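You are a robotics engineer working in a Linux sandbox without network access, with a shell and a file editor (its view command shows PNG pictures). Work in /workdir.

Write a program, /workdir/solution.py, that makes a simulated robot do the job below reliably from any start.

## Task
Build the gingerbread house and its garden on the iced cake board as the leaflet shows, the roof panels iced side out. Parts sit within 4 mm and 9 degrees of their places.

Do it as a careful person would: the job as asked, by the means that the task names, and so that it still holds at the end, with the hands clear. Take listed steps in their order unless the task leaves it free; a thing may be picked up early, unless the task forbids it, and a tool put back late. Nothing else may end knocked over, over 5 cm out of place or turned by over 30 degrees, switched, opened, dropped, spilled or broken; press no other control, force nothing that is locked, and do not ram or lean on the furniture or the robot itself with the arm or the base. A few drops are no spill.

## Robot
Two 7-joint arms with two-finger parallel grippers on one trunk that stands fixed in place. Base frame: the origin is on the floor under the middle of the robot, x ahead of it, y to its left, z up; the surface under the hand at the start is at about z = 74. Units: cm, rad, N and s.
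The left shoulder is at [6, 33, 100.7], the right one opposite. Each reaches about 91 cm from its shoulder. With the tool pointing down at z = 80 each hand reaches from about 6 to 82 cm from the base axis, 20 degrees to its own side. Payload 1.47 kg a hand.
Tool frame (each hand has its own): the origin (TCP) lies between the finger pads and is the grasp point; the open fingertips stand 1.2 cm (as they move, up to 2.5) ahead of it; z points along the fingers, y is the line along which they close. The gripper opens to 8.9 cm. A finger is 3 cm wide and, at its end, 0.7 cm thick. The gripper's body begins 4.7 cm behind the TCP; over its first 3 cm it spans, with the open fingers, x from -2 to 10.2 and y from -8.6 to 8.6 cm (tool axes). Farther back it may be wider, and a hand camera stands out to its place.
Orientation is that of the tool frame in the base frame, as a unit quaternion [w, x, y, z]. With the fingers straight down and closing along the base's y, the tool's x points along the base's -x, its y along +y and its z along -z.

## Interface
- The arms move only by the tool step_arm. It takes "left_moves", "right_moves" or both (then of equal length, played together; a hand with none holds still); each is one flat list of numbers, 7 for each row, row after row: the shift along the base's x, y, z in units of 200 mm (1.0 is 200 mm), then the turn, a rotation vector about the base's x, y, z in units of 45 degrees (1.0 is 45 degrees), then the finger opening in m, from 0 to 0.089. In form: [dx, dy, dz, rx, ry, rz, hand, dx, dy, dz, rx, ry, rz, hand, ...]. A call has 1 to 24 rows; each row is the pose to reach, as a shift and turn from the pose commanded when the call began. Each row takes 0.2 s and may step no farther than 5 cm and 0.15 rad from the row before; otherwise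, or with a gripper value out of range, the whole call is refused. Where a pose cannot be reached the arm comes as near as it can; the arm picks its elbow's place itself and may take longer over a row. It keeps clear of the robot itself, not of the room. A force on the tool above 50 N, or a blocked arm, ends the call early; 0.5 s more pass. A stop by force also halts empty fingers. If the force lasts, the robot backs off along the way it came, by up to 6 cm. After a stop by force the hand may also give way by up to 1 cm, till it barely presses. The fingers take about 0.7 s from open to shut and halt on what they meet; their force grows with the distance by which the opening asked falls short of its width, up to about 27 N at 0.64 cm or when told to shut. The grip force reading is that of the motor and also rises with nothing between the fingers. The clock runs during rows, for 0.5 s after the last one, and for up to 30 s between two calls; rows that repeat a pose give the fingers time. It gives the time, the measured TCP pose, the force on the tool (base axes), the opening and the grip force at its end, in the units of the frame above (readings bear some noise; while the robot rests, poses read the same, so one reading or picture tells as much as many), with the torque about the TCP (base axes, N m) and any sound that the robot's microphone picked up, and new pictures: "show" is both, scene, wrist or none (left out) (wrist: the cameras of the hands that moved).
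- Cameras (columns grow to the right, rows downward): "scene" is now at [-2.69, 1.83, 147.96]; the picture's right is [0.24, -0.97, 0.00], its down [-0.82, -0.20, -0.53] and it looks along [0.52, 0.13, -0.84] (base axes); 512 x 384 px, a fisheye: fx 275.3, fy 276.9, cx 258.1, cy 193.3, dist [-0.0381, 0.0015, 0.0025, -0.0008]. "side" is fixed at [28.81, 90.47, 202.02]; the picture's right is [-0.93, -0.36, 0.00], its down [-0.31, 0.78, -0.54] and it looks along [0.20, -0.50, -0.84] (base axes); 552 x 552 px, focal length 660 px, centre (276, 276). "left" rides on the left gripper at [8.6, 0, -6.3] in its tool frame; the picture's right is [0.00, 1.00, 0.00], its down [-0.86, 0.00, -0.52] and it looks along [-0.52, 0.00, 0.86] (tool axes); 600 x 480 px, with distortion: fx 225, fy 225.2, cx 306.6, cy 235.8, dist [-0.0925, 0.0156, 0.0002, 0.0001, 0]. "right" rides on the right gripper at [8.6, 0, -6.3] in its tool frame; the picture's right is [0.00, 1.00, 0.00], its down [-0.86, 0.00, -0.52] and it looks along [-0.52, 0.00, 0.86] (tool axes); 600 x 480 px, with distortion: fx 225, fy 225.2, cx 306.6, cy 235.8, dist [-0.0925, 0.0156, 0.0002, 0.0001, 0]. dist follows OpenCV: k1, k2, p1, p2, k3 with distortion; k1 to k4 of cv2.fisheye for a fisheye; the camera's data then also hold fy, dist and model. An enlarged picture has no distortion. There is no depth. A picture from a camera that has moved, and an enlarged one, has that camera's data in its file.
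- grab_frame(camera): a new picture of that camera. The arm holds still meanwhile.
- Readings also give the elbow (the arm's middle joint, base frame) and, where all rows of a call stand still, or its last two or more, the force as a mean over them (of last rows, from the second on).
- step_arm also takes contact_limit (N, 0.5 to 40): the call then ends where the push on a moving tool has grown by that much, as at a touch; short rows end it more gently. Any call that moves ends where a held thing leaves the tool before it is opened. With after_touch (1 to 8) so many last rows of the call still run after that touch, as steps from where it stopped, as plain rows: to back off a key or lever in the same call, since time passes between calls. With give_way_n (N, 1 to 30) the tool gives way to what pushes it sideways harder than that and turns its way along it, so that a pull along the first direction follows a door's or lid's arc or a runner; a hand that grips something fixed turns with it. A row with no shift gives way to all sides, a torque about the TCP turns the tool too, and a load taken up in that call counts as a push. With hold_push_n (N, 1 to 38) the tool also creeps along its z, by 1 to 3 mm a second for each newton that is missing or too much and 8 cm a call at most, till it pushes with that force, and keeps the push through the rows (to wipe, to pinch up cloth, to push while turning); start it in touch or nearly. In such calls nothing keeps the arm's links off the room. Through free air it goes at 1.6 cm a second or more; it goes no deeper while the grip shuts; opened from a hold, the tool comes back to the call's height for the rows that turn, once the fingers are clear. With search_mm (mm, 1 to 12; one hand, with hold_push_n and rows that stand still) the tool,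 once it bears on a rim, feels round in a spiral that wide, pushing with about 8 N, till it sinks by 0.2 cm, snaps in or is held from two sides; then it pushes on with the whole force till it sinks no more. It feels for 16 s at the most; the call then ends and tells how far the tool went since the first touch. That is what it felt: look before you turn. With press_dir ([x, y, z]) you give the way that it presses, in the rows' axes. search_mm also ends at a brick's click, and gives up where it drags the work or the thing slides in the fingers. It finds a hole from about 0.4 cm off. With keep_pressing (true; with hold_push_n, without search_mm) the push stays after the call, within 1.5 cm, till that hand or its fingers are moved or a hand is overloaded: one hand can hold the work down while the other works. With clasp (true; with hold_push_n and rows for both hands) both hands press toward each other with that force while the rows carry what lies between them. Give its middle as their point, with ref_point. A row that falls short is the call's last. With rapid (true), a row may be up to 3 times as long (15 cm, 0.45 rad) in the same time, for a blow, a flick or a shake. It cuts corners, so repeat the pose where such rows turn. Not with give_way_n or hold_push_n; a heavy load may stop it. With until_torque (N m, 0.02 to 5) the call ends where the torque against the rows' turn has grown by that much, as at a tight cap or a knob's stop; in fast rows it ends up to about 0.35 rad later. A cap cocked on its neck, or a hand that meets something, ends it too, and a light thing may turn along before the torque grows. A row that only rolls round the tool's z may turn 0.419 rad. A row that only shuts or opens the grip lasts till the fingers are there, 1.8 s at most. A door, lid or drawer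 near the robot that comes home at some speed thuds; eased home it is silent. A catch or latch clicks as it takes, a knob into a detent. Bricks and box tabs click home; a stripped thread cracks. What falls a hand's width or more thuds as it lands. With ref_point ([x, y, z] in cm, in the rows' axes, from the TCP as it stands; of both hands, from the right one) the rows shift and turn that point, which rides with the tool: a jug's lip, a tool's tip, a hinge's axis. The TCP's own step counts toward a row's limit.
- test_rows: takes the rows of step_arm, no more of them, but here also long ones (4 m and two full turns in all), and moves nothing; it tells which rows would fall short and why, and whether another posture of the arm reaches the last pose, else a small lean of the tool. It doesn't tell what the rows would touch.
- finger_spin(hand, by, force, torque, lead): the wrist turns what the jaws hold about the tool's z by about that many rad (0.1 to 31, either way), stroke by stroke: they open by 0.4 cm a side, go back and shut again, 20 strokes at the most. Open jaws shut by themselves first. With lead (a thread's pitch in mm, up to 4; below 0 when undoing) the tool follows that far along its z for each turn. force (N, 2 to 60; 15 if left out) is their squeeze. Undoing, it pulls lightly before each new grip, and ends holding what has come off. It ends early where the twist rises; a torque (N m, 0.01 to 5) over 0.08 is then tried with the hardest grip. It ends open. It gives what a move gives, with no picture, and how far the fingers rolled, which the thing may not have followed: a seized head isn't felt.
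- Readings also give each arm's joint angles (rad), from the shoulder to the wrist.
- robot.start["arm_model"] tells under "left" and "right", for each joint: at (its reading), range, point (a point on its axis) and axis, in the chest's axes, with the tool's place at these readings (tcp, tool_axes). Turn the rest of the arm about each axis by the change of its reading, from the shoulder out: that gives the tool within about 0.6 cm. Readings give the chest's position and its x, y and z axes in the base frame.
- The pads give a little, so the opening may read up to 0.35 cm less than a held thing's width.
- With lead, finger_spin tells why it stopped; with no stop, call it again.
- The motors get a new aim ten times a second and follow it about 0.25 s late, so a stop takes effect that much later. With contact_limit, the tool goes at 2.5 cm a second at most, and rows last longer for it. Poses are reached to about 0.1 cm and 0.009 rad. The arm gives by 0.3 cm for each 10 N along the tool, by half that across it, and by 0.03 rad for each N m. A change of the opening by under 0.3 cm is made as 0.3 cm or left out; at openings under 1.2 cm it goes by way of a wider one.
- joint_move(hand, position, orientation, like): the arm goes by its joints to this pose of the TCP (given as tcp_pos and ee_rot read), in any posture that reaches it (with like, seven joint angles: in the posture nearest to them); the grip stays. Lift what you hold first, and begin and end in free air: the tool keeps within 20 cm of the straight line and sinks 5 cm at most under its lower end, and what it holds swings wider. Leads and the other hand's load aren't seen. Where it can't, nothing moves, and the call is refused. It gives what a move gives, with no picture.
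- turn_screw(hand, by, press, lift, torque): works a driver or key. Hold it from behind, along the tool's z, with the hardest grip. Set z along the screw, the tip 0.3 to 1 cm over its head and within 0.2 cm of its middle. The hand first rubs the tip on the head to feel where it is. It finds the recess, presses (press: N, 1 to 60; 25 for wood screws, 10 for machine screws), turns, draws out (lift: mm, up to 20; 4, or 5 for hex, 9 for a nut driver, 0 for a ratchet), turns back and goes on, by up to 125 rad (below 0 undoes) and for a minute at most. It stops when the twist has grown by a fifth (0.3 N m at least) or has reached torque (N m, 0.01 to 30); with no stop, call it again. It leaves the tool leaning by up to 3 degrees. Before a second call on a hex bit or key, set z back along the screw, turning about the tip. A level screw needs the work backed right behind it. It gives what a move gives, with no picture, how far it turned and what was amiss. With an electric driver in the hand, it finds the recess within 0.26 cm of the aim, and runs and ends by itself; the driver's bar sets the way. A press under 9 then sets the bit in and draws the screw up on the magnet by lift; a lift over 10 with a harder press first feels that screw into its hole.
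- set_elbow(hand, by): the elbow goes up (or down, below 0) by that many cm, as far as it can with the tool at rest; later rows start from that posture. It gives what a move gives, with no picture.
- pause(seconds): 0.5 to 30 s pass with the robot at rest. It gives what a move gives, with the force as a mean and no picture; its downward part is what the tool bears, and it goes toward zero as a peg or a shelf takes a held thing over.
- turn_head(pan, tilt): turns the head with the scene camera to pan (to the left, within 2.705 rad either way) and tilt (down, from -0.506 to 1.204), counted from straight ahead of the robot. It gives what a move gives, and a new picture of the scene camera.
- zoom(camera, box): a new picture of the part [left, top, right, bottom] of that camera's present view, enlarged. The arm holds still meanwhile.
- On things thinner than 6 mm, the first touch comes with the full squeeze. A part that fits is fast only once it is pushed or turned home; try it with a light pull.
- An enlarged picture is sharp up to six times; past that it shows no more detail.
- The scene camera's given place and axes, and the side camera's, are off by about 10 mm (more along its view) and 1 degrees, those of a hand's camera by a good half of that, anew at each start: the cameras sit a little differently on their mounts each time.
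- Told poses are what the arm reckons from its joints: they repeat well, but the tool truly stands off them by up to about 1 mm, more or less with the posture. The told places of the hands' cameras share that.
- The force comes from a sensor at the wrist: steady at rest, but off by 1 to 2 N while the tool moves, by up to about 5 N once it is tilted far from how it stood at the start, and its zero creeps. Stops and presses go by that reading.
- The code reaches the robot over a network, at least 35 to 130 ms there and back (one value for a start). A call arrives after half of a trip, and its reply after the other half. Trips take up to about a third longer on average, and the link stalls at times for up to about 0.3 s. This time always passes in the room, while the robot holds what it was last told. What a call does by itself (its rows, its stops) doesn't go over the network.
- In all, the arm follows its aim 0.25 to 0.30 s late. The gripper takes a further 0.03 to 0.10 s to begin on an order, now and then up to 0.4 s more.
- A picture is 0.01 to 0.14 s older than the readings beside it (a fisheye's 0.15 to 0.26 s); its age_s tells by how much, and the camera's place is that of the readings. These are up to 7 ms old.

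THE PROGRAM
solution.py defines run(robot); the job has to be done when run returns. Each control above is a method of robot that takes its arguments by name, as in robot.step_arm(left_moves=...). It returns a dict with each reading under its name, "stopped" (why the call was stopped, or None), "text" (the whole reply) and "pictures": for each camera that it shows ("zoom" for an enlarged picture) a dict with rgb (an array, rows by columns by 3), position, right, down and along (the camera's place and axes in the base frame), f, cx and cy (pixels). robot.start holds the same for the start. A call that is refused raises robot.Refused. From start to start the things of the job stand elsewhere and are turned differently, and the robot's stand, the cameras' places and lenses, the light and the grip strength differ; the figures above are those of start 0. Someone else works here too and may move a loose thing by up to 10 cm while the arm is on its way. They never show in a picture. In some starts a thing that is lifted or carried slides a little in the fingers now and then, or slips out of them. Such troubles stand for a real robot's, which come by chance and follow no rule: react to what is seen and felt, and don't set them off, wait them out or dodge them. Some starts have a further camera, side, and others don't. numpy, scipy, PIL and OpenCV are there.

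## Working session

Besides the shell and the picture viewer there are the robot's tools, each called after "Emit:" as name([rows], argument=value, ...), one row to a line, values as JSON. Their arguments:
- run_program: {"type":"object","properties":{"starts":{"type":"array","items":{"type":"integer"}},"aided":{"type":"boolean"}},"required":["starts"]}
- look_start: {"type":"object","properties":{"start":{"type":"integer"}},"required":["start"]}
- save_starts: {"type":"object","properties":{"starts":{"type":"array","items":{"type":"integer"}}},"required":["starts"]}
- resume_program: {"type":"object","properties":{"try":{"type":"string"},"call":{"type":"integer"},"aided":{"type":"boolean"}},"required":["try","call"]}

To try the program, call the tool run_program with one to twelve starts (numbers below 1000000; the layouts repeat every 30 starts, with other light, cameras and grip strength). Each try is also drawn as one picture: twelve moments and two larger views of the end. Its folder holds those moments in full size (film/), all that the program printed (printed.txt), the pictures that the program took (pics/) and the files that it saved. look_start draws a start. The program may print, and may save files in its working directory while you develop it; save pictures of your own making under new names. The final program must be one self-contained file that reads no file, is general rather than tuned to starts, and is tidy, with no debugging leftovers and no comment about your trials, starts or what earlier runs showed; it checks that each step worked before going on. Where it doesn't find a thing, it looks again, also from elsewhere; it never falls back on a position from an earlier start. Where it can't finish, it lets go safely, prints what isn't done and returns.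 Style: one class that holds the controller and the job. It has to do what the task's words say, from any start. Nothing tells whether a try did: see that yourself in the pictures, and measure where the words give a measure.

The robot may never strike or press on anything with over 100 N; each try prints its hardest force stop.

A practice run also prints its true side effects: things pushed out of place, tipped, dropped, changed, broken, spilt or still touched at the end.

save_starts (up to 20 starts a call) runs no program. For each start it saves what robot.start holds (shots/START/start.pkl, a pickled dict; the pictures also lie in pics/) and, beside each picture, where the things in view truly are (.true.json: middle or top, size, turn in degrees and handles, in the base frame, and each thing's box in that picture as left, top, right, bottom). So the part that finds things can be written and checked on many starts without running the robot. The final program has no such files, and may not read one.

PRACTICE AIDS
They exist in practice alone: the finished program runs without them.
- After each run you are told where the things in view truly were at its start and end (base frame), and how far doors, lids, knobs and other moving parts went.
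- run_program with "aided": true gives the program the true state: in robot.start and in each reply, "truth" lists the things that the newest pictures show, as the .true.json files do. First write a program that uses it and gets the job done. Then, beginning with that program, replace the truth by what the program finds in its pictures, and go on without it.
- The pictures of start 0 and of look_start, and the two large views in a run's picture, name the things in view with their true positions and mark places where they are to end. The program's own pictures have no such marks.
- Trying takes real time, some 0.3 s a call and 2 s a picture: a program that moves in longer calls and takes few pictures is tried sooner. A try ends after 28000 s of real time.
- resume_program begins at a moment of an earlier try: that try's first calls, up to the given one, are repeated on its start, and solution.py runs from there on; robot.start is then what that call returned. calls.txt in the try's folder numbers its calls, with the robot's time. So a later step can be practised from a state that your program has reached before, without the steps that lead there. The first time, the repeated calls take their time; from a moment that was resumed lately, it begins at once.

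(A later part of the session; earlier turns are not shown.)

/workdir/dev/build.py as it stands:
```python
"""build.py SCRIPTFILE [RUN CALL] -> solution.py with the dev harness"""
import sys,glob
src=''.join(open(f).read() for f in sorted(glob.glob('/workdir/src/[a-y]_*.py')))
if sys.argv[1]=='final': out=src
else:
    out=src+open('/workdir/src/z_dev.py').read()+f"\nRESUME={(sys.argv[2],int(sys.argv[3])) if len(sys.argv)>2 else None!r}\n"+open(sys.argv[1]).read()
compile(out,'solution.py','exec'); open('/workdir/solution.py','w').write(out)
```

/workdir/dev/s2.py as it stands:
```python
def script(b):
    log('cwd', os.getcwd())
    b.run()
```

```bash
cd /workdir; cat src/k_loose.py src/m_job.py src/z_dev.py
```

```text
    # ------------------------------------------------------------ finding loose parts

    def rest_poses(self, point):
        """How a gumdrop may rest with its middle at a point, each way with the slack that is left to it."""
        standing = frame(*point[:2], self.floor_at(point))
        lying = [standing @ frame(z=0.85, yaw=yaw, pitch=93) @ frame(z=-0.8) for yaw in range(0, 360, 45)]
        return [(standing, (1, 1, 0, 0, 0, 0))] + [(pose, (0, 1, 1, 30, 0, 0)) for pose in lying]

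    def recognise(self, gumdrop, views, point):
        """Fits a gumdrop to close pictures: standing, lying or, failing that, leaning on something."""
        (standing, slack), *lying = self.rest_poses(point)
        leaning = (0.5, 0.5, 0.5, 25, 25, 0)
        results = []
        for pose, slack in [(standing, slack), (standing, leaning), *lying, *((pose, leaning) for pose, _ in lying)]:
            gumdrop.on, gumdrop.local = None, pose
            results.append((self.fit(gumdrop, views, slack, 0.45) - 0.08 * (slack is leaning), gumdrop.local))
            support, best = max(results, key=lambda result: result[0])
            if support > (0.9 if len(results) < 2 + len(lying) else 0.75):
                break
        self.attach(gumdrop, self.carrier_at(point), best)
        if support < 0.45:
            self.lose(gumdrop)
        return support >= 0.45

    def examine_gumdrop(self, hand, gumdrop, point):
        views = self.circle(hand, point, 5, 14, (10, 30, 45, 60), 2)
        return any(self.recognise(gumdrop, views, seen) for view in views for seen in self.blobs(view, gumdrop)[:2])

    def agreement(self, part, clues, poses):
        """For many poses of a part, how well it lies on its colour and covers the unexplained patches."""
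        total = 0
        for clue in clues:
            seen = np.float32(self.eye(clue.view) @ poses)
            points = np.float32(part.cloud) @ seen[:, :3, :3].mT + seen[:, None, :3, 3]
            pixels = np.float32(project(clue.view, points))
            hidden = ~inside(clue.view, pixels) | (sample(clue.near, pixels, cv2.INTER_NEAREST) * (points[..., 2] - 0.8) > 1)
            total += np.where(hidden, 0.7, sample(clue.colour, pixels)).mean(1) / len(clues)
            squares = (dot(pixels, pixels)[..., None] - 2 * pixels @ clue.spots.T).min(1) + dot(clue.spots, clue.spots)
            apart = np.sqrt(np.abs(squares)) * points[..., 2].mean(1, keepdims=True) / clue.view.f
            total += clue.weight * np.mean(1 / (1 + (apart / (0.3 + part.size / 16)) ** 4), axis=1)
        return total - np.maximum(TABLE - (poses[:, 2, :3] @ part.cloud.T).min(1) - poses[:, 2, 3], 0)

    def climb(self, part, clues, poses):
        """Betters each of some poses by random steps that grow finer. Gives them with the best first."""
        middle = frame(*part.cloud.mean(0))
        for step in np.geomspace(1, 0.1, 18):
            steps = self.chance.normal(0, step * np.repeat([part.size / 16, 14], 3), (len(poses), 10, 6))
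            steps[:, 0] = 0
            tried = poses[:, None] @ middle @ nudge(steps) @ inv(middle)
            merits = self.agreement(part, clues, tried.reshape(-1, 4, 4)).reshape(len(poses), -1)
            poses = tried[np.arange(len(poses)), merits.argmax(1)]
        return poses[np.argsort(-merits.max(1))]

    def clues(self, part, views):
        """For each picture that shows an unexplained patch of a part's colour, what it tells of the part."""
        clues = []
        for view in views:
            every, fresh, near = self.stains(view, part)
            count, labels, stats, _ = cv2.connectedComponentsWithStats(cv2.morphologyEx(fresh, cv2.MORPH_OPEN, disc(1)))
            if count > 1:
                areas = stats[1:, cv2.CC_STAT_AREA]
                spots = np.argwhere(np.isin(labels, 1 + np.flatnonzero(areas > areas.max() / 4)))[:, ::-1]
                clues.append(Record(view=view, near=np.float32(near), colour=cv2.GaussianBlur(np.float32(every), (0, 0), 2),
                                    spots=np.float32(self.chance.choice(spots, 40)), weight=len(spots) ** 0.5))
        total = sum(clue.weight for clue in clues)
        for clue in clues:
            clue.weight /= total
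        return clues

    def locate(self, part, views, point, guess):
        """Finds a panel or the stick, in whatever attitude, from several pictures of a point."""
        clues = self.clues(part, views)
        if len(clues) < 2:
            return False
        middle = frame(*part.cloud.mean(0))
        spread = self.chance.normal(0, (2, 2, 3, 90, 90, 90), (1500, 6))
        poses = shifted(nudge(spread), point + (0, 0, 2)) @ inv(middle)
        poses = self.climb(part, clues, poses[np.argsort(-self.agreement(part, clues, poses))[:20]])
        poses = self.climb(part, clues, np.array([poses[0] @ middle @ frame(pitch=pitch) @ inv(middle)
                                                  for pitch in range(0, 360, 20)]))
        starts = []
        for pose in poses:
            if len(starts) < 3 and all(angle_between(pose[:3, 2], other[:3, 2]) > 30 for other in starts):
                starts.append(pose)
        results = []
        for start in starts + [guess] * (guess is not None):
            part.local = start
            support = self.fit(part, views, (0.6, 0.6, 0.6, 8, 8, 8), 0.6)
            merit = self.agreement(part, clues, part.local[None])[0]
            log("   located", round(merit, 2), round(support, 2), pose_text(part.local))
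            results.append((merit + support / 2, part.local))
        merit, pose = max(results, key=lambda result: result[0])
        part.local = None
        return merit > 1.7 and self.note(part, pose)

    def examine_panel(self, hand, part, point, guess):
        """Tries the poses in which a panel or the stick is likely to be, and then all others."""
        views = self.circle(hand, point + (0, 0, 2), 3 + 0.7 * part.size, 12 + part.size, (10, 25, 40, 55), 3)
        middle = part.cloud.mean(0)
        for pose in (guess, self.board.local @ part.place, part.rack.local @ part.home):
            if views and pose is not None and norm((apply(pose, middle) - point)[:2]) < 3:
                part.local = pose
                support = self.fit(part, views, (0.4, 0.4, 0.2, 3, 3, 3), 0.5)
                log("   expected", round(support, 2), round(self.coverage(part, views), 2))
                if support > (0.4 if part.name == "candy stick" else 0.6) and self.coverage(part, views) > 0.5:
                    return self.note(part, part.local)
        part.local = None
        return self.locate(part, views, point, guess)

    def note(self, part, pose):
        """Takes a fitted pose for that of a panel or the stick, as far as the part can lie so."""
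        middle = frame(*part.cloud.mean(0))
        if part.name == "candy stick":
            pose = frame(*pose[:3, 3], heading(pose[:3, 0]), -np.degrees(np.arcsin(pose[2, 0])))
        elif part.name == "roof panel" and pose[2, 2] < 0:
            pose = pose @ middle @ frame(pitch=180) @ inv(middle)
        corners = apply(pose, part.bodies[0][0].verts)
        sunk = self.floor_at(corners[corners[:, 2].argmin()]) - corners[:, 2].min()
        self.attach(part, self.carrier_at(apply(pose, middle[:3, 3])), raised(pose, np.clip(sunk, 0, 0.5)))
        return True

    def examine(self, part, point, guess=None):
        """Takes a close look at a place. Tells whether the part is there."""
        for hand in self.free_hands(point):
            part.near, hand.gap = point, 6.0
            if self.examine_gumdrop(hand, part, point) if part.soft else self.examine_panel(hand, part, point, guess):
                return True
            if self.busy is hand:
                break
        return False

    def wide_views(self, near):
        """Pictures of the whole table, one by one, beginning above a point."""
        spots = grid((42, 68), (-45, -15, 15, 45), (TABLE,))
        for spot in [np.clip(near, spots.min(0), spots.max(0)), *sorted(spots, key=lambda spot: norm(spot - near))]:
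            for hand in self.free_hands(spot):
                if hand.side * spot[1] > -8:
                    hand.gap = 8.9
                    yield self.overview(hand, *spot[:2])
                    break

    def find(self, part):
        """Finds how a loose part lies: where it was last seen, or else anywhere on the table."""
        guess = None if part.local is None else self.pose(part)
        self.lose(part)
        if guess is not None and self.examine(part, part.near, guess):
            return
        near = self.plates[2].local[:3, 3] if part.near is None else part.near
        for view in self.wide_views(near):
            if any(self.examine(part, point) for point in self.blobs(view, part)[:2]):
                return
        part.near = near
        raise Trouble(f"the {part.name} is not to be found")

    def misplacement(self, part):
        """How far a part's middle is off, in the frame of its place, and by how much the part is turned."""
        miss = inv(self.board.local @ part.place) @ self.pose(part)
        middle = np.zeros(3) if part.soft else part.cloud.mean(0)
        lengthwise, upward = np.degrees(np.arccos(np.clip([abs(miss[0, 0]), miss[2, 2]], -1, 1)))
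        angle = upward if part.soft else lengthwise if part.name == "candy stick" else max(lengthwise, upward)
        return apply(miss, middle) - middle, angle

    def seated(self, part, leeway=1):
        """Whether a part is in its place, or only needs a push along the ridge. Leeway widens the bounds."""
        shift, angle = self.misplacement(part)
        log("   misplacement", shift, round(angle, 1))
        shift *= (0.1, 0.55, 0.75) if part.name in ON_RIDGE else 1
        return norm(shift) < (0.2 if part.soft else 0.36) * leeway and angle < 5 * leeway

    # ------------------------------------------------------------ the whole job

    def persist(self, step, *arguments):
        """Does a step, and begins it anew after a trouble."""
        trouble = None
        for _ in range(8):
            try:
                if isinstance(trouble, OutOfReach) and step != self.arrange:
                    self.arrange()
                return step(*arguments)
            except (Trouble, self.robot.Refused) as error:
                trouble = error
                log("TROUBLE", trouble); self.mark("trouble")
        raise Trouble(str(trouble))

    def review(self):
        """Looks the board over from several sides, and reopens the steps that no longer hold."""
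        hand = self.free_hands(self.board.local[:3, 3])[0]
        hand.gap = 8.9
        self.inspect(self.board, hand)
        views = self.circle(hand, apply(self.board.local, (0, 0, ICING + 3)), 17, 24, (20, 35, 50), 3)
        if not views:
            raise Trouble("the board is not to be seen")
        for part in self.parts:
            part.done = self.verify(part, views, 2.2) and abs(self.misplacement(part)[0][0]) < 0.6
            part.loose = not part.done
            if part.done:
                part.local = part.place
        return all(part.done for part in self.parts)

    def finish(self, part):
        """Installs a part, unless that would mean pulling it out from under another."""
        if any(other.done and other.name == CARRIES.get(part.name) for other in self.parts):
            self.find(part)
            if not self.seated(part):
                raise Trouble(f"the {part.name} has shifted under the parts on it")
        else:
            self.install(part)
        if part.name in ON_RIDGE:
            self.centre(part)
        self.attach(part, self.board, self.board.local @ part.place)
        part.done, part.loose = True, False

    def work(self):
        self.persist(self.survey)
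        self.mark("surveyed")
        self.persist(self.arrange)
        self.mark("arranged")
        self.build()

    def build(self):
        for _ in range(4):
            for part in self.parts:
                if not part.done:
                    self.persist(self.finish, part)
                    self.mark("put " + part.name)
            if self.persist(self.review):
                if not self.drawn:
                    return
                self.persist(self.put_back)
                self.mark("back")
                if self.persist(self.review):
                    return

    def run(self):
        """Does the job, takes the hands away, and tells what is left undone."""
        for step in (self.work, self.release, self.put_back, self.withdraw):
            try:
                step()
            except (Trouble, self.robot.Refused) as trouble:
                print(f"Gave up: {trouble}.")
        undone = [part.name for part in self.parts if not part.done]
        print(f"Not done: {', '.join(undone)}." if undone else "The house and its garden are built.")


def run(robot):
    Builder(robot).run()


# ======== development harness ========
import pickle, time, os, traceback, json
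np.set_printoptions(suppress=True, linewidth=200, precision=2)
LOG = open('log.txt', 'w')
def log(*a):
    print(*a, file=LOG, flush=True)
TRACE = open('trace.pkl', 'wb') if LOG.name == 'log.txt' else None
class Counting:
    last = {}; owner = None
    def watch(s, truth):
        b = s.owner
        if not truth or b is None or b.board.local is None: return
        for i, p in enumerate(b.parts):
            if not p.done or p.soft or b.held(b.board): s.last.pop(i, None); continue
            V = np.vstack([sh.verts for sh, _ in p.bodies]); c = apply(b.pose(p), (V.min(0) + V.max(0)) / 2)
            t = min((t for t in truth if p.name in t['name']), key=lambda t: norm(t['centre'] - c), default=None)
            if t is None or i not in s.last and norm(t['centre'] - c) > 1: continue
            now = np.array(t['centre']); n = sum(p.name in t['name'] for t in truth)
            if i in s.last and norm(now - s.last[i]) > 0.15 and (n == 2 or p.name == 'candy stick' or norm(now - s.last[i]) < 3): log(f'   #{s.n} MOVED {p.name} {i}', (now - s.last[i]) @ b.board.local[:3, :3])
            elif i in s.last: continue
            s.last[i] = now
    def __init__(s, robot, n=0): s.robot = robot; s.n = n; s.start = robot.start; s.Refused = robot.Refused; s.t = 0
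    def __getattr__(s, name):
        def call(**k):
            r = getattr(s.robot, name)(**k); s.n += 1; s.t = r.get('t', s.t)
            if name != 'zoom':
                pickle.dump(dict(n=s.n, name=name, args=k, text=r.get('text'), state={a: b for a, b in r.items() if a not in ('pictures', 'text', 'arm_model')}), TRACE); TRACE.flush()
            s.watch(r.get('truth'))
            if r.get('stopped'): log(f'   #{s.n} stopped:', r['stopped'][:90])
            for line in r.get('text', '').split('\n'):
                if any(w in line.lower() for w in ('sound', 'heard', 'microphone', 'short', 'slid')): log(f'   #{s.n} text:', line[:200])
            return r
        return call
def overlay(b, v, k=1):
    bodies, near, owner = b.draw(v); im = cv2.resize(v.rgb[:, :, ::-1], None, fx=k, fy=k, interpolation=cv2.INTER_CUBIC)
    for i, body in enumerate(bodies):
        pts, out = outline_points(v, body.shape, body.pose, 4); c = apply(body.pose, pts); px = project(v, c)
        if not len(px): continue
        ok = inside(v, px) & (sample(owner, px - 1.5 * out, cv2.INTER_NEAREST) == i) & (1 / np.maximum(sample(near, px - 1.5 * out, cv2.INTER_NEAREST), 1e-6) > c[:, 2] - 1.5)
        q = np.rint((px[ok] + 0.5) * k - 0.5).astype(int); im[q[:, 1], q[:, 0]] = (0, 255, 255) if body.thing is None else (255, 0, 255) if body.colour in ('rail', 'green', 'icing') else (0, 255, 0)
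    return im[::-1, ::-1].copy()
def pose_text(P):
    return f'{P[:3,3]} ypr {Rotation.from_matrix(P[:3,:3]).as_euler("ZYX",degrees=True)}'
BOARD_OFF = np.zeros(3)
class Dev(Builder):
    def new_view(self, hand, picture):
        v = super().new_view(hand, picture); v.rgb = picture['rgb']; v.n = getattr(self.robot, 'n', 0)
        if hasattr(self.robot, 'n'):
            pickle.dump(dict(picture=picture, hand=hand.name, world=self.dump()), open(f'v{v.n:04d}.pkl', 'wb'))
        return v
    def dump(self):
        d = {k: v for k, v in self.__dict__.items() if k not in ('robot', 'views')}
        d['state'] = {k: v for k, v in self.state.items() if k not in ('pictures', 'text', 'arm_model')}
        import zlib
        return zlib.compress(pickle.dumps(d), 1)
    def restore(self, blob):
        import zlib
        self.__dict__.update(pickle.loads(zlib.decompress(blob)))
        for t in self.parts:
            t.__dict__.update(vars(KINDS[t.name]))
            if not hasattr(t, 'stuck'): t.stuck = False
        if not hasattr(self, 'chance'):
            self.chance = np.random.default_rng(0); self.drawn = [(p, p.home) for p in self.drawn]
    def compare(self, thing):
        T = self.state.get('truth')
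        if not T or 'gumdrop' in thing.name or 'rack' in thing.name or thing.local is None: return ''
        V = np.vstack([sh.verts for sh, _ in thing.bodies]); P = self.pose(thing); c = apply(P, (V.min(0) + V.max(0)) / 2)
        t = min((t for t in T if thing.name in t['name']), key=lambda t: norm(t['centre'] - c), default=None)
        if t is None: return ''
        B = next((q for q in T if 'board' in q['name']), None); extra = ''
        if B is not None and hasattr(thing, 'place') and thing.on is self.board:
            yaw = heading(self.board.local[:3, 0]); yaw += (B['yaw'] - yaw + 90) % 180 - 90
            TB = frame(*B['centre'][:2], TABLE, yaw) @ shifted(np.eye(4), BOARD_OFF)
            extra = f" TRUE {apply(inv(TB), t['centre']) - apply(thing.place, (V.min(0) + V.max(0)) / 2)}"
        return extra + f" true-belief {(t['centre'] - c) @ P[:3, :3]} yaw {(t['yaw'] - heading(P[:3, 0]) + 90) % 180 - 90:.1f} tilt {t['tilt']}"
    def servo(self, hand, goal, within=0.05):
        n = self.robot.n; super().servo(hand, goal, within); log(f'   servo {self.robot.n - n}x', six_of(inv(goal) @ self.tool(hand)))
    def reconcile(self, hand, sightings):
        w = super().reconcile(hand, sightings); log('   mount', hand.name, len(sightings), hand.mount, round(w, 1), self.compare(self.board)); return w
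    def mark(self, name):
        open(f'c{self.robot.n:04d}.pkl', 'wb').write(self.dump())
        log(f'== #{self.robot.n} t={self.robot.t:.0f} cpu={time.process_time():.0f} real={time.time()-T0:.0f} {name}')
    def fit(self, thing, views, slack, reach):
        before = thing.local; s = super().fit(thing, views, slack, reach)
        if not getattr(self, 'quiet', 0): log(f'   fit {thing.name} v{[v.n for v in views]} reach {reach} support {s:.2f} moved {six_of(inv(before) @ thing.local)}', self.compare(thing))
        if hasattr(self.robot, 'n'): cv2.imwrite(f'v{views[-1].n:04d}.jpg', overlay(self, views[-1]))
        return s
T0 = time.time()
def run(robot):
    b = Dev.__new__(Dev) if RESUME else Dev(Counting(robot))
    if RESUME:
        state = robot.start; b.robot = Counting(robot)
        base = f'/workdir/runs/{RESUME[0]}/%s{RESUME[1]:04d}.pkl'
        b.restore(open(base % 'c', 'rb').read() if os.path.exists(base % 'c') else pickle.load(open(base % 'v', 'rb'))['world']); b.robot.n = RESUME[1]
        if 'left_tcp_pos' in state: b.state = state
    b.robot.owner = b
    try:
        script(b)
    except Exception:
        log(traceback.format_exc()); print(traceback.format_exc()[-300:])
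    b.mark('end')
```

```bash
cd /workdir; cat src/l_handle.py
```

```text
    # ------------------------------------------------------------ taking parts and setting them down

    def squeeze(self, hand, part, width):
        """Shuts the fingers. Tells whether the part is between them.

        A gumdrop gets some 5 N in one go: more would dent it, and after a fainter touch the gripper tries again, hard.
        """
        if hand.gap > width + 0.9:
            self.grip(hand, width + 0.6)
        if not part.soft:
            return -0.4 < self.grip(hand, 0) - width < 0.2 + 0.1 * width
        for gap in width - 6.5 / self.strength - np.array([0.0, 0.2]):
            if self.grip(hand, gap) > width + 0.3:
                self.grip(hand, gap)
            if self.grip_force(hand) > 1.2 and self.opening(hand) > gap + 0.03:
                return True
            self.grip(hand, width + 0.6)
        return False

    def close_on(self, hand, part, grasp, width):
        """Lowers the open fingers over a part, shuts them and lifts it a little."""
        pose, gap = self.pose(part) @ grasp, hand.gap
        self.servo(hand, backed(pose, max(0, self.tool(hand)[2, 3] - pose[2, 3] - 2.5)), 0.08)
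        self.feel(hand, pose, 4 if part.loose else 6, 0.35)
        if norm((self.tool(hand) - pose)[:3, 3]) < 0.25 and self.squeeze(hand, part, width):
            seen = inv(self.tool(hand)) @ self.pose(part)
            part.on, part.local = hand, inv(grasp)
            part.local[[0, 2], 3] = seen[[0, 2], 3]
            log("   gripped", hand.gap, self.opening(hand), self.grip_force(hand))
            self.lift(hand, 2, stride=0.8)
            return
        log("   missed", six_of(inv(pose) @ self.tool(hand)), self.opening(hand), self.grip_force(hand))
        self.grip(hand, gap)
        self.glide(hand, backed(self.tool(hand), 5), stride=1.5)
        part.loose = True
        raise Trouble(f"the {part.name} did not come between the fingers")

    def pick(self, part, plan):
        """Looks once more from above a part, and takes it."""
        hand = plan.hand
        hand.gap = plan.gap
        self.travel(hand, self.within_reach(hand, backed(self.pose(part) @ plan.grasp, 7)), rest=2)
        if not part.loose:
            view = self.confirm(part.rack, hand)
        else:
            view = self.snap(hand, np.vstack([self.extent(part) + 1.5 * way for way in grid((-1, 1), (-1, 1), (0,))]))
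        if part.soft:
            self.fit(part, [view], (0.5, 0.5, 0, 0, 0, 0) if self.pose(part)[2, 2] > 0.7 else (0, 0.5, 0.5, 10, 0, 0), 0.5)
        elif part.name == "candy stick":
            self.fit(part, [view], (0.2, 0.2 if part.loose else 0.05, 0, 0, 0, 0.3), 0.3)
        elif part.loose:
            flat = abs(self.pose(part)[2, 1]) > 0.7
            self.fit(part, [view], (0.2, 0, 0.2, 0, 1, 0) if flat else (0.1, 0.2, 0, 0, 0, 1), 0.3)
        log("   coverage", round(self.coverage(part, [view]), 2), self.compare(part))
        if self.coverage(part, [view]) < 0.3:
            self.lose(part)
            raise Trouble(f"the {part.name} is not where it was")
        self.close_on(hand, part, plan.grasp, plan.width)

    def let_go(self, hand, gap):
        self.grip(hand, gap)
        self.glide(hand, self.tool(hand) @ frame(z=-3.5), stride=0.6)
        self.lift(hand, 3.5, rest=2)

    def ferry(self, part, avoid=None):
        """Brings a loose part to a free and handy spot of the table, and stands it up there if it can."""
        handy = np.array([45.0, self.middle(part)[1] / 2 if part.soft else 15 * part.rack.hand.side, TABLE])
        free = self.free_table(part, handy, avoid)
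        plan = self.plan_gumdrop(part, free.points, 0.25, (0, 15, 30)) if part.soft else self.plan_turning(part, free)
        if part.soft and plan.cost == np.inf:
            plan = self.plan_gumdrop(part, free.points, 0.1, ())
        part.stuck = plan.cost == np.inf
        if part.stuck:
            raise OutOfReach(f"no way to take the {part.name}")
        log("   ferry", round(plan.cost, 1), plan.hand.name, plan.gap, pose_text(plan.grasp), pose_text(plan.place))
        hand = plan.hand
        self.pick(part, plan)
        goal = plan.place @ inv(part.local)
        self.travel(hand, self.within_reach(hand, raised(goal, 4)), rest=2)
        self.feel(hand, raised(goal, -0.05 if part.soft else -0.2), 3, 0.15)
        log("   set down", self.tool(hand)[2, 3] - goal[2, 3], self.compare(part))
        self.attach(part, None, plan.rest)
        self.let_go(hand, plan.gap)

    def stand(self, hand, part):
        """Stands the held part upright on a free spot of the table close by, and opens the fingers."""
        here, foot = self.tool(hand), -part.bodies[0][0].verts[:, 2].min()
        free = self.free_table(part, here[:3, 3])
        places = shifted(TURNS, free.points[:, None]) if part.soft else self.laid_out(part, frame(z=foot), free)
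        poses = places.reshape(-1, 4, 4) @ inv(part.local)
        detour = (norm((poses - here)[:, :2, 3], axis=1) / 15
                  + abs(self.wrist(hand, poses).twist - self.wrist(hand, here).twist) / 120)
        cost, goal = self.easiest(hand, poses, 2.0, self.relief(), detour)
        if cost == np.inf:
            raise Trouble(f"no room to stand the {part.name}")
        self.travel(hand, self.within_reach(hand, raised(goal, 4.5)), rest=2)
        self.feel(hand, raised(goal, -0.3), 3, 0.15)
        log("   stood at", self.tool(hand)[2, 3] - goal[2, 3], round(cost, 1), self.compare(part))
        self.attach(part, None, level(self.pose(part), TABLE + foot))
        part.loose = True
        self.grip(hand, min(self.opening(hand) + 1.15, 8.9))

    def release(self):
        """Puts down whatever the hands hold: upright on a free spot, or else right below."""
        for hand in self.hands:
            part = self.load(hand)
            if part is not None:
                with contextlib.suppress(Trouble):
                    self.stand(hand, part)
                if self.held(part):
                    self.feel(hand, raised(self.tool(hand), TABLE - self.tool(hand)[2, 3]), 3, 0.4)
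                    self.lose(part)
                self.let_go(hand, max(hand.gap, min(self.opening(hand) + 0.4, 8.9)))

    def regrip(self, hand, part):
        """Takes a panel anew that may have slid in the fingers."""
        grasp = inv(part.local)
        self.stand(hand, part)
        turn, lean = 180 * round(heading(-grasp[:3, 0]) / 180), np.degrees(np.arcsin(-grasp[2, 0]))
        self.close_on(hand, part, hand_pose(0, 0, part.grip, turn, lean), part.width)

    def check_icing(self, hand, part):
        """Looks at a face of a standing roof panel, and notes which way round the panel stands."""
        face = apply(self.pose(part), grid(np.arange(-4, 4.1, 0.1), (0,), np.arange(4.5, 7.5, 0.1)))
        hand.gap = 3.0
        for side in (-1, 1):
            normal = side * self.pose(part)[:3, 1]
            sides = heading(normal) - heading(hand.shoulder - face.mean(0)) + np.array([0, 25, -25])
            pose = next(self.vantages(hand, face.mean(0) + 0.9 * normal, 18, (35, 45, 55), sides), None)
            if pose is not None:
                view = self.look_from(hand, pose, face.mean(0), 8)
                pixels = project(view, apply(self.eye(view), face + normal * THICK / 2))
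                if sample(np.float32(self.coloured(view, "brown")), pixels).mean() < 0.45:
                    break
                pattern = np.ptp(np.percentile(sample(view.logs, pixels) @ (-1, 0, 1), (25, 90)))
                log("   icing", side, pattern, view.n)
                if (pattern > 0.25) != (side < 0):
                    part.local = part.local @ frame(yaw=180)
                return
        if not part.loose:
            self.inspect(part.rack, hand)
        part.loose = True
        raise Trouble("the roof panel's faces are not to be seen")

    def sink(self, hand, part, goal, way):
        """Lowers the held part against a way into its place, feeling for it on a rim. Tells whether it may be let go."""
        def left_over():
            return (self.tool(hand) - goal)[:3, 3] @ way

        start, hooked = shifted(goal, (part.entry + 0.4) * way), part.name == "roof panel"
        if not self.feel(hand, start, 5, 0.35):
            self.servo(hand, start)
            self.feel(hand, shifted(goal, -(0.04 if part.soft else 0.1) * way), 3 if part.soft or hooked else 7, 0.14)
        log("   sank", six_of(inv(goal) @ self.tool(hand)), round(left_over(), 2), self.state[hand.name + "_contact_force"], self.compare(part))
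        if hooked:
            return left_over() < part.entry
        if part.soft or part.name == "candy stick":
            return True
        if part.entry == RAIL and 0.35 < left_over() < RAIL + 0.25:
            self.play(hand, np.eye(4), [np.eye(4)] * 4, hold_push_n=3, search_mm=5, press_dir=[0, 0, -1])
            log("   searched", six_of(inv(goal) @ self.tool(hand)), round(left_over(), 2), self.state[hand.name + "_contact_force"], self.compare(part))
        return left_over() < (0.35 if part.entry == RAIL else 1.0)

    def settle(self, hand, gumdrop, pose):
        """Goes back to a gumdrop whose edge has caught on its ring, and moves it the way that it leans."""
        goal = shifted(pose, 0.12 * unit(self.pose(gumdrop)[:3, 2] * (1, 1, 0)))
        self.glide(hand, pose @ frame(z=-3.5))
        self.feel(hand, pose, 3, 0.3)
        if self.squeeze(hand, gumdrop, gumdrop.width):
            self.servo(hand, raised(goal, 0.1), 0.03)
            self.feel(hand, raised(goal, -0.1), 2, 0.07)

    def verify(self, part, views, leeway=1):
        """Whether pictures of the board show a part in its place. If not, the part counts as loose."""
        results = []
        for along in (0, -0.8, 0.8, -1.6, 1.6) if part.name in ON_RIDGE else (0,):
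            self.attach(part, self.board, self.board.local @ part.place @ frame(x=along))
            support = self.fit(part, views, (0.3, 0.3, 0.1, 5, 5, 0) if part.soft else (0.4, 0.2, 0.2, 3, 3, 3), 0.5)
            results.append((support, self.coverage(part, views), part.local))
        support, coverage, part.local = max(results, key=lambda result: result[0] + result[1])
        hidden = sum(len(self.edge_marks(view, part, 0.1).points) for view in views) < 20
        log("   verify", part.name, round(support, 2), round(coverage, 2), hidden, self.compare(part))
        part.loose = coverage < 0.3 or not (hidden or support > 0.35 and self.seated(part, leeway))
        return not part.loose

    def push(self, part, off):
        """Pushes a roof panel or the stick along the ridge by the end that stands out, if a hand gets there."""
        roof, outward = part.name == "roof panel", np.sign(off) * part.place[:3, 0]
        aside = (abs(off) + 1.0) * outward
        end = apply(part.place, (0, 0, 2.0 * roof)) + part.bodies[-1][0].verts[:, 0].max() * outward
        starts = np.array([hand_pose(*end + 1.55 * outward + aside, turn, 0, roll) @ frame(z=0.9 * roof - 2.6)
                           for turn in (90, 270) for roll in ((0, -15, 15, -30, 30) if roof else (0,))])
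        relief = self.relief()
        cost, start, hand = min(((*self.easiest(hand, self.board.local @ starts, 0, relief), hand)
                                 for hand in self.hands), key=lambda option: option[0])
        log("   push", round(off, 2), round(cost, 1), hand.name)
        if cost < np.inf:
            hand.gap = 0
            self.travel(hand, self.within_reach(hand, raised(start, 7)), rest=2)
            start = inv(self.board.local) @ start
            self.confirm(self.board, hand)
            if not self.feel(hand, self.board.local @ start, 3, 0.3):
                self.feel(hand, self.board.local @ shifted(start, -aside), 4, 0.1)
                log("   pushed", six_of(inv(self.board.local @ shifted(start, -aside)) @ self.tool(hand)), self.compare(part))
                self.glide(hand, self.board.local @ start, stride=0.6)
            self.lift(hand, 7, stride=1.5)

    def centre(self, part):
        """Looks down on a roof panel or the stick, and brings it to the middle of the ridge if it is off."""
        for bound in (0.22, 0.32, 0.38):
            point = apply(self.board.local @ part.place, part.cloud.mean(0)) * (1, 1, 0) + (0, 0, TABLE + 9)
            view = self.look_at(self.free_hands(point)[0], point, 13, 17)
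            if not (self.track(self.board, view) and self.verify(part, [view], 1.5)):
                part.loose = True
                break
            off = self.misplacement(part)[0][0]
            if abs(off) < bound:
                return
            self.push(part, off)
        part.loose = True
        raise Trouble(f"the {part.name} is not on the middle of the ridge")

    def put(self, hand, part, place):
        """Sets the held part into its place on the board and lets go, unless it does not go in."""
        def goal():
            return self.board.local @ place @ inv(part.local)

        def hover():
            return self.within_reach(hand, raised(shifted(goal(), part.entry * way), max(3.5, 7 - part.entry)))

        way = (self.board.local @ place)[:3, 2] if part.name == "roof panel" else np.array([0.0, 0.0, 1.0])
        self.travel(hand, hover(), rest=2)
        log("   hover", self.opening(hand), self.grip_force(hand), self.compare(part))
        self.confirm(self.board, hand)
        if part.soft:
            self.fit(part, [self.snap(hand, self.extent(part))], (0.1, 0.1, 0.05, 3, 3, 0), 0.3)
        if not self.sink(hand, part, goal(), way):
            self.glide(hand, shifted(self.tool(hand), 1.5 * way), hover(), stride=1.0)
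            self.regrip(hand, part)
            raise Trouble(f"the {part.name} did not go into its place")
        self.attach(part, self.board, self.board.local @ part.place)
        part.loose = True
        for tries_left in (2, 1, 0):
            pose = self.tool(hand)
            self.let_go(hand, part.width + {"roof panel": 0.6, "candy stick": 0.5}.get(part.name, 1.0))
            view = self.confirm(self.board, hand)
            if part.soft:
                view, wide = self.snap(hand, self.extent(part)), view
                view.camera = wide.camera
            if self.verify(part, [view]):
                return
            if not (tries_left and part.soft and norm(self.misplacement(part)[0]) < 0.4 and self.coverage(part, [view]) > 0.85):
                raise Trouble(f"the {part.name} does not sit in its place")
            self.settle(hand, part, pose)

    def fetch(self, part):
        """Takes a part so that it can go into its place, by way of the table if need be.

        Gives the plan for it, or nothing if the part turns out to sit in its place.
        """
        for attempt in range(4):
            if part.loose:
                self.find(part)
                if self.seated(part):
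                    return None
            plan = self.plan_placing(part)
            if plan.cost < np.inf and part.name == "roof panel":
                self.check_icing(plan.hand, part)
                plan = self.plan_placing(part)
            if plan.cost < np.inf and not (part.soft and plan.onward > 3 and attempt == 0 and not part.stuck):
                log("   plan", round(plan.cost, 1), plan.hand.name, pose_text(self.pose(part)), pose_text(plan.grasp))
                self.pick(part, plan)
                return plan
            if not part.loose:
                break
            self.ferry(part)
        raise OutOfReach(f"no way to bring the {part.name} to its place")

    def install(self, part):
        """Brings a part to its place."""
        if self.held(part) and self.opening(part.on) > part.width + 1:
            self.release()
        plan = None if self.held(part) else self.fetch(part)
        if self.held(part):
            cost, place = self.choose_place(part.on, part, inv(part.local), self.relief())
            if cost == np.inf and plan is None:
                raise OutOfReach(f"no way to place the {part.name}")
            self.put(part.on, part, place if cost < np.inf else inv(self.board.local) @ plan.place)
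```

```bash
cd /workdir; python dev/build.py dev/s2.py; cp -r src dev/src_bak6; nproc
```

```text
2
```

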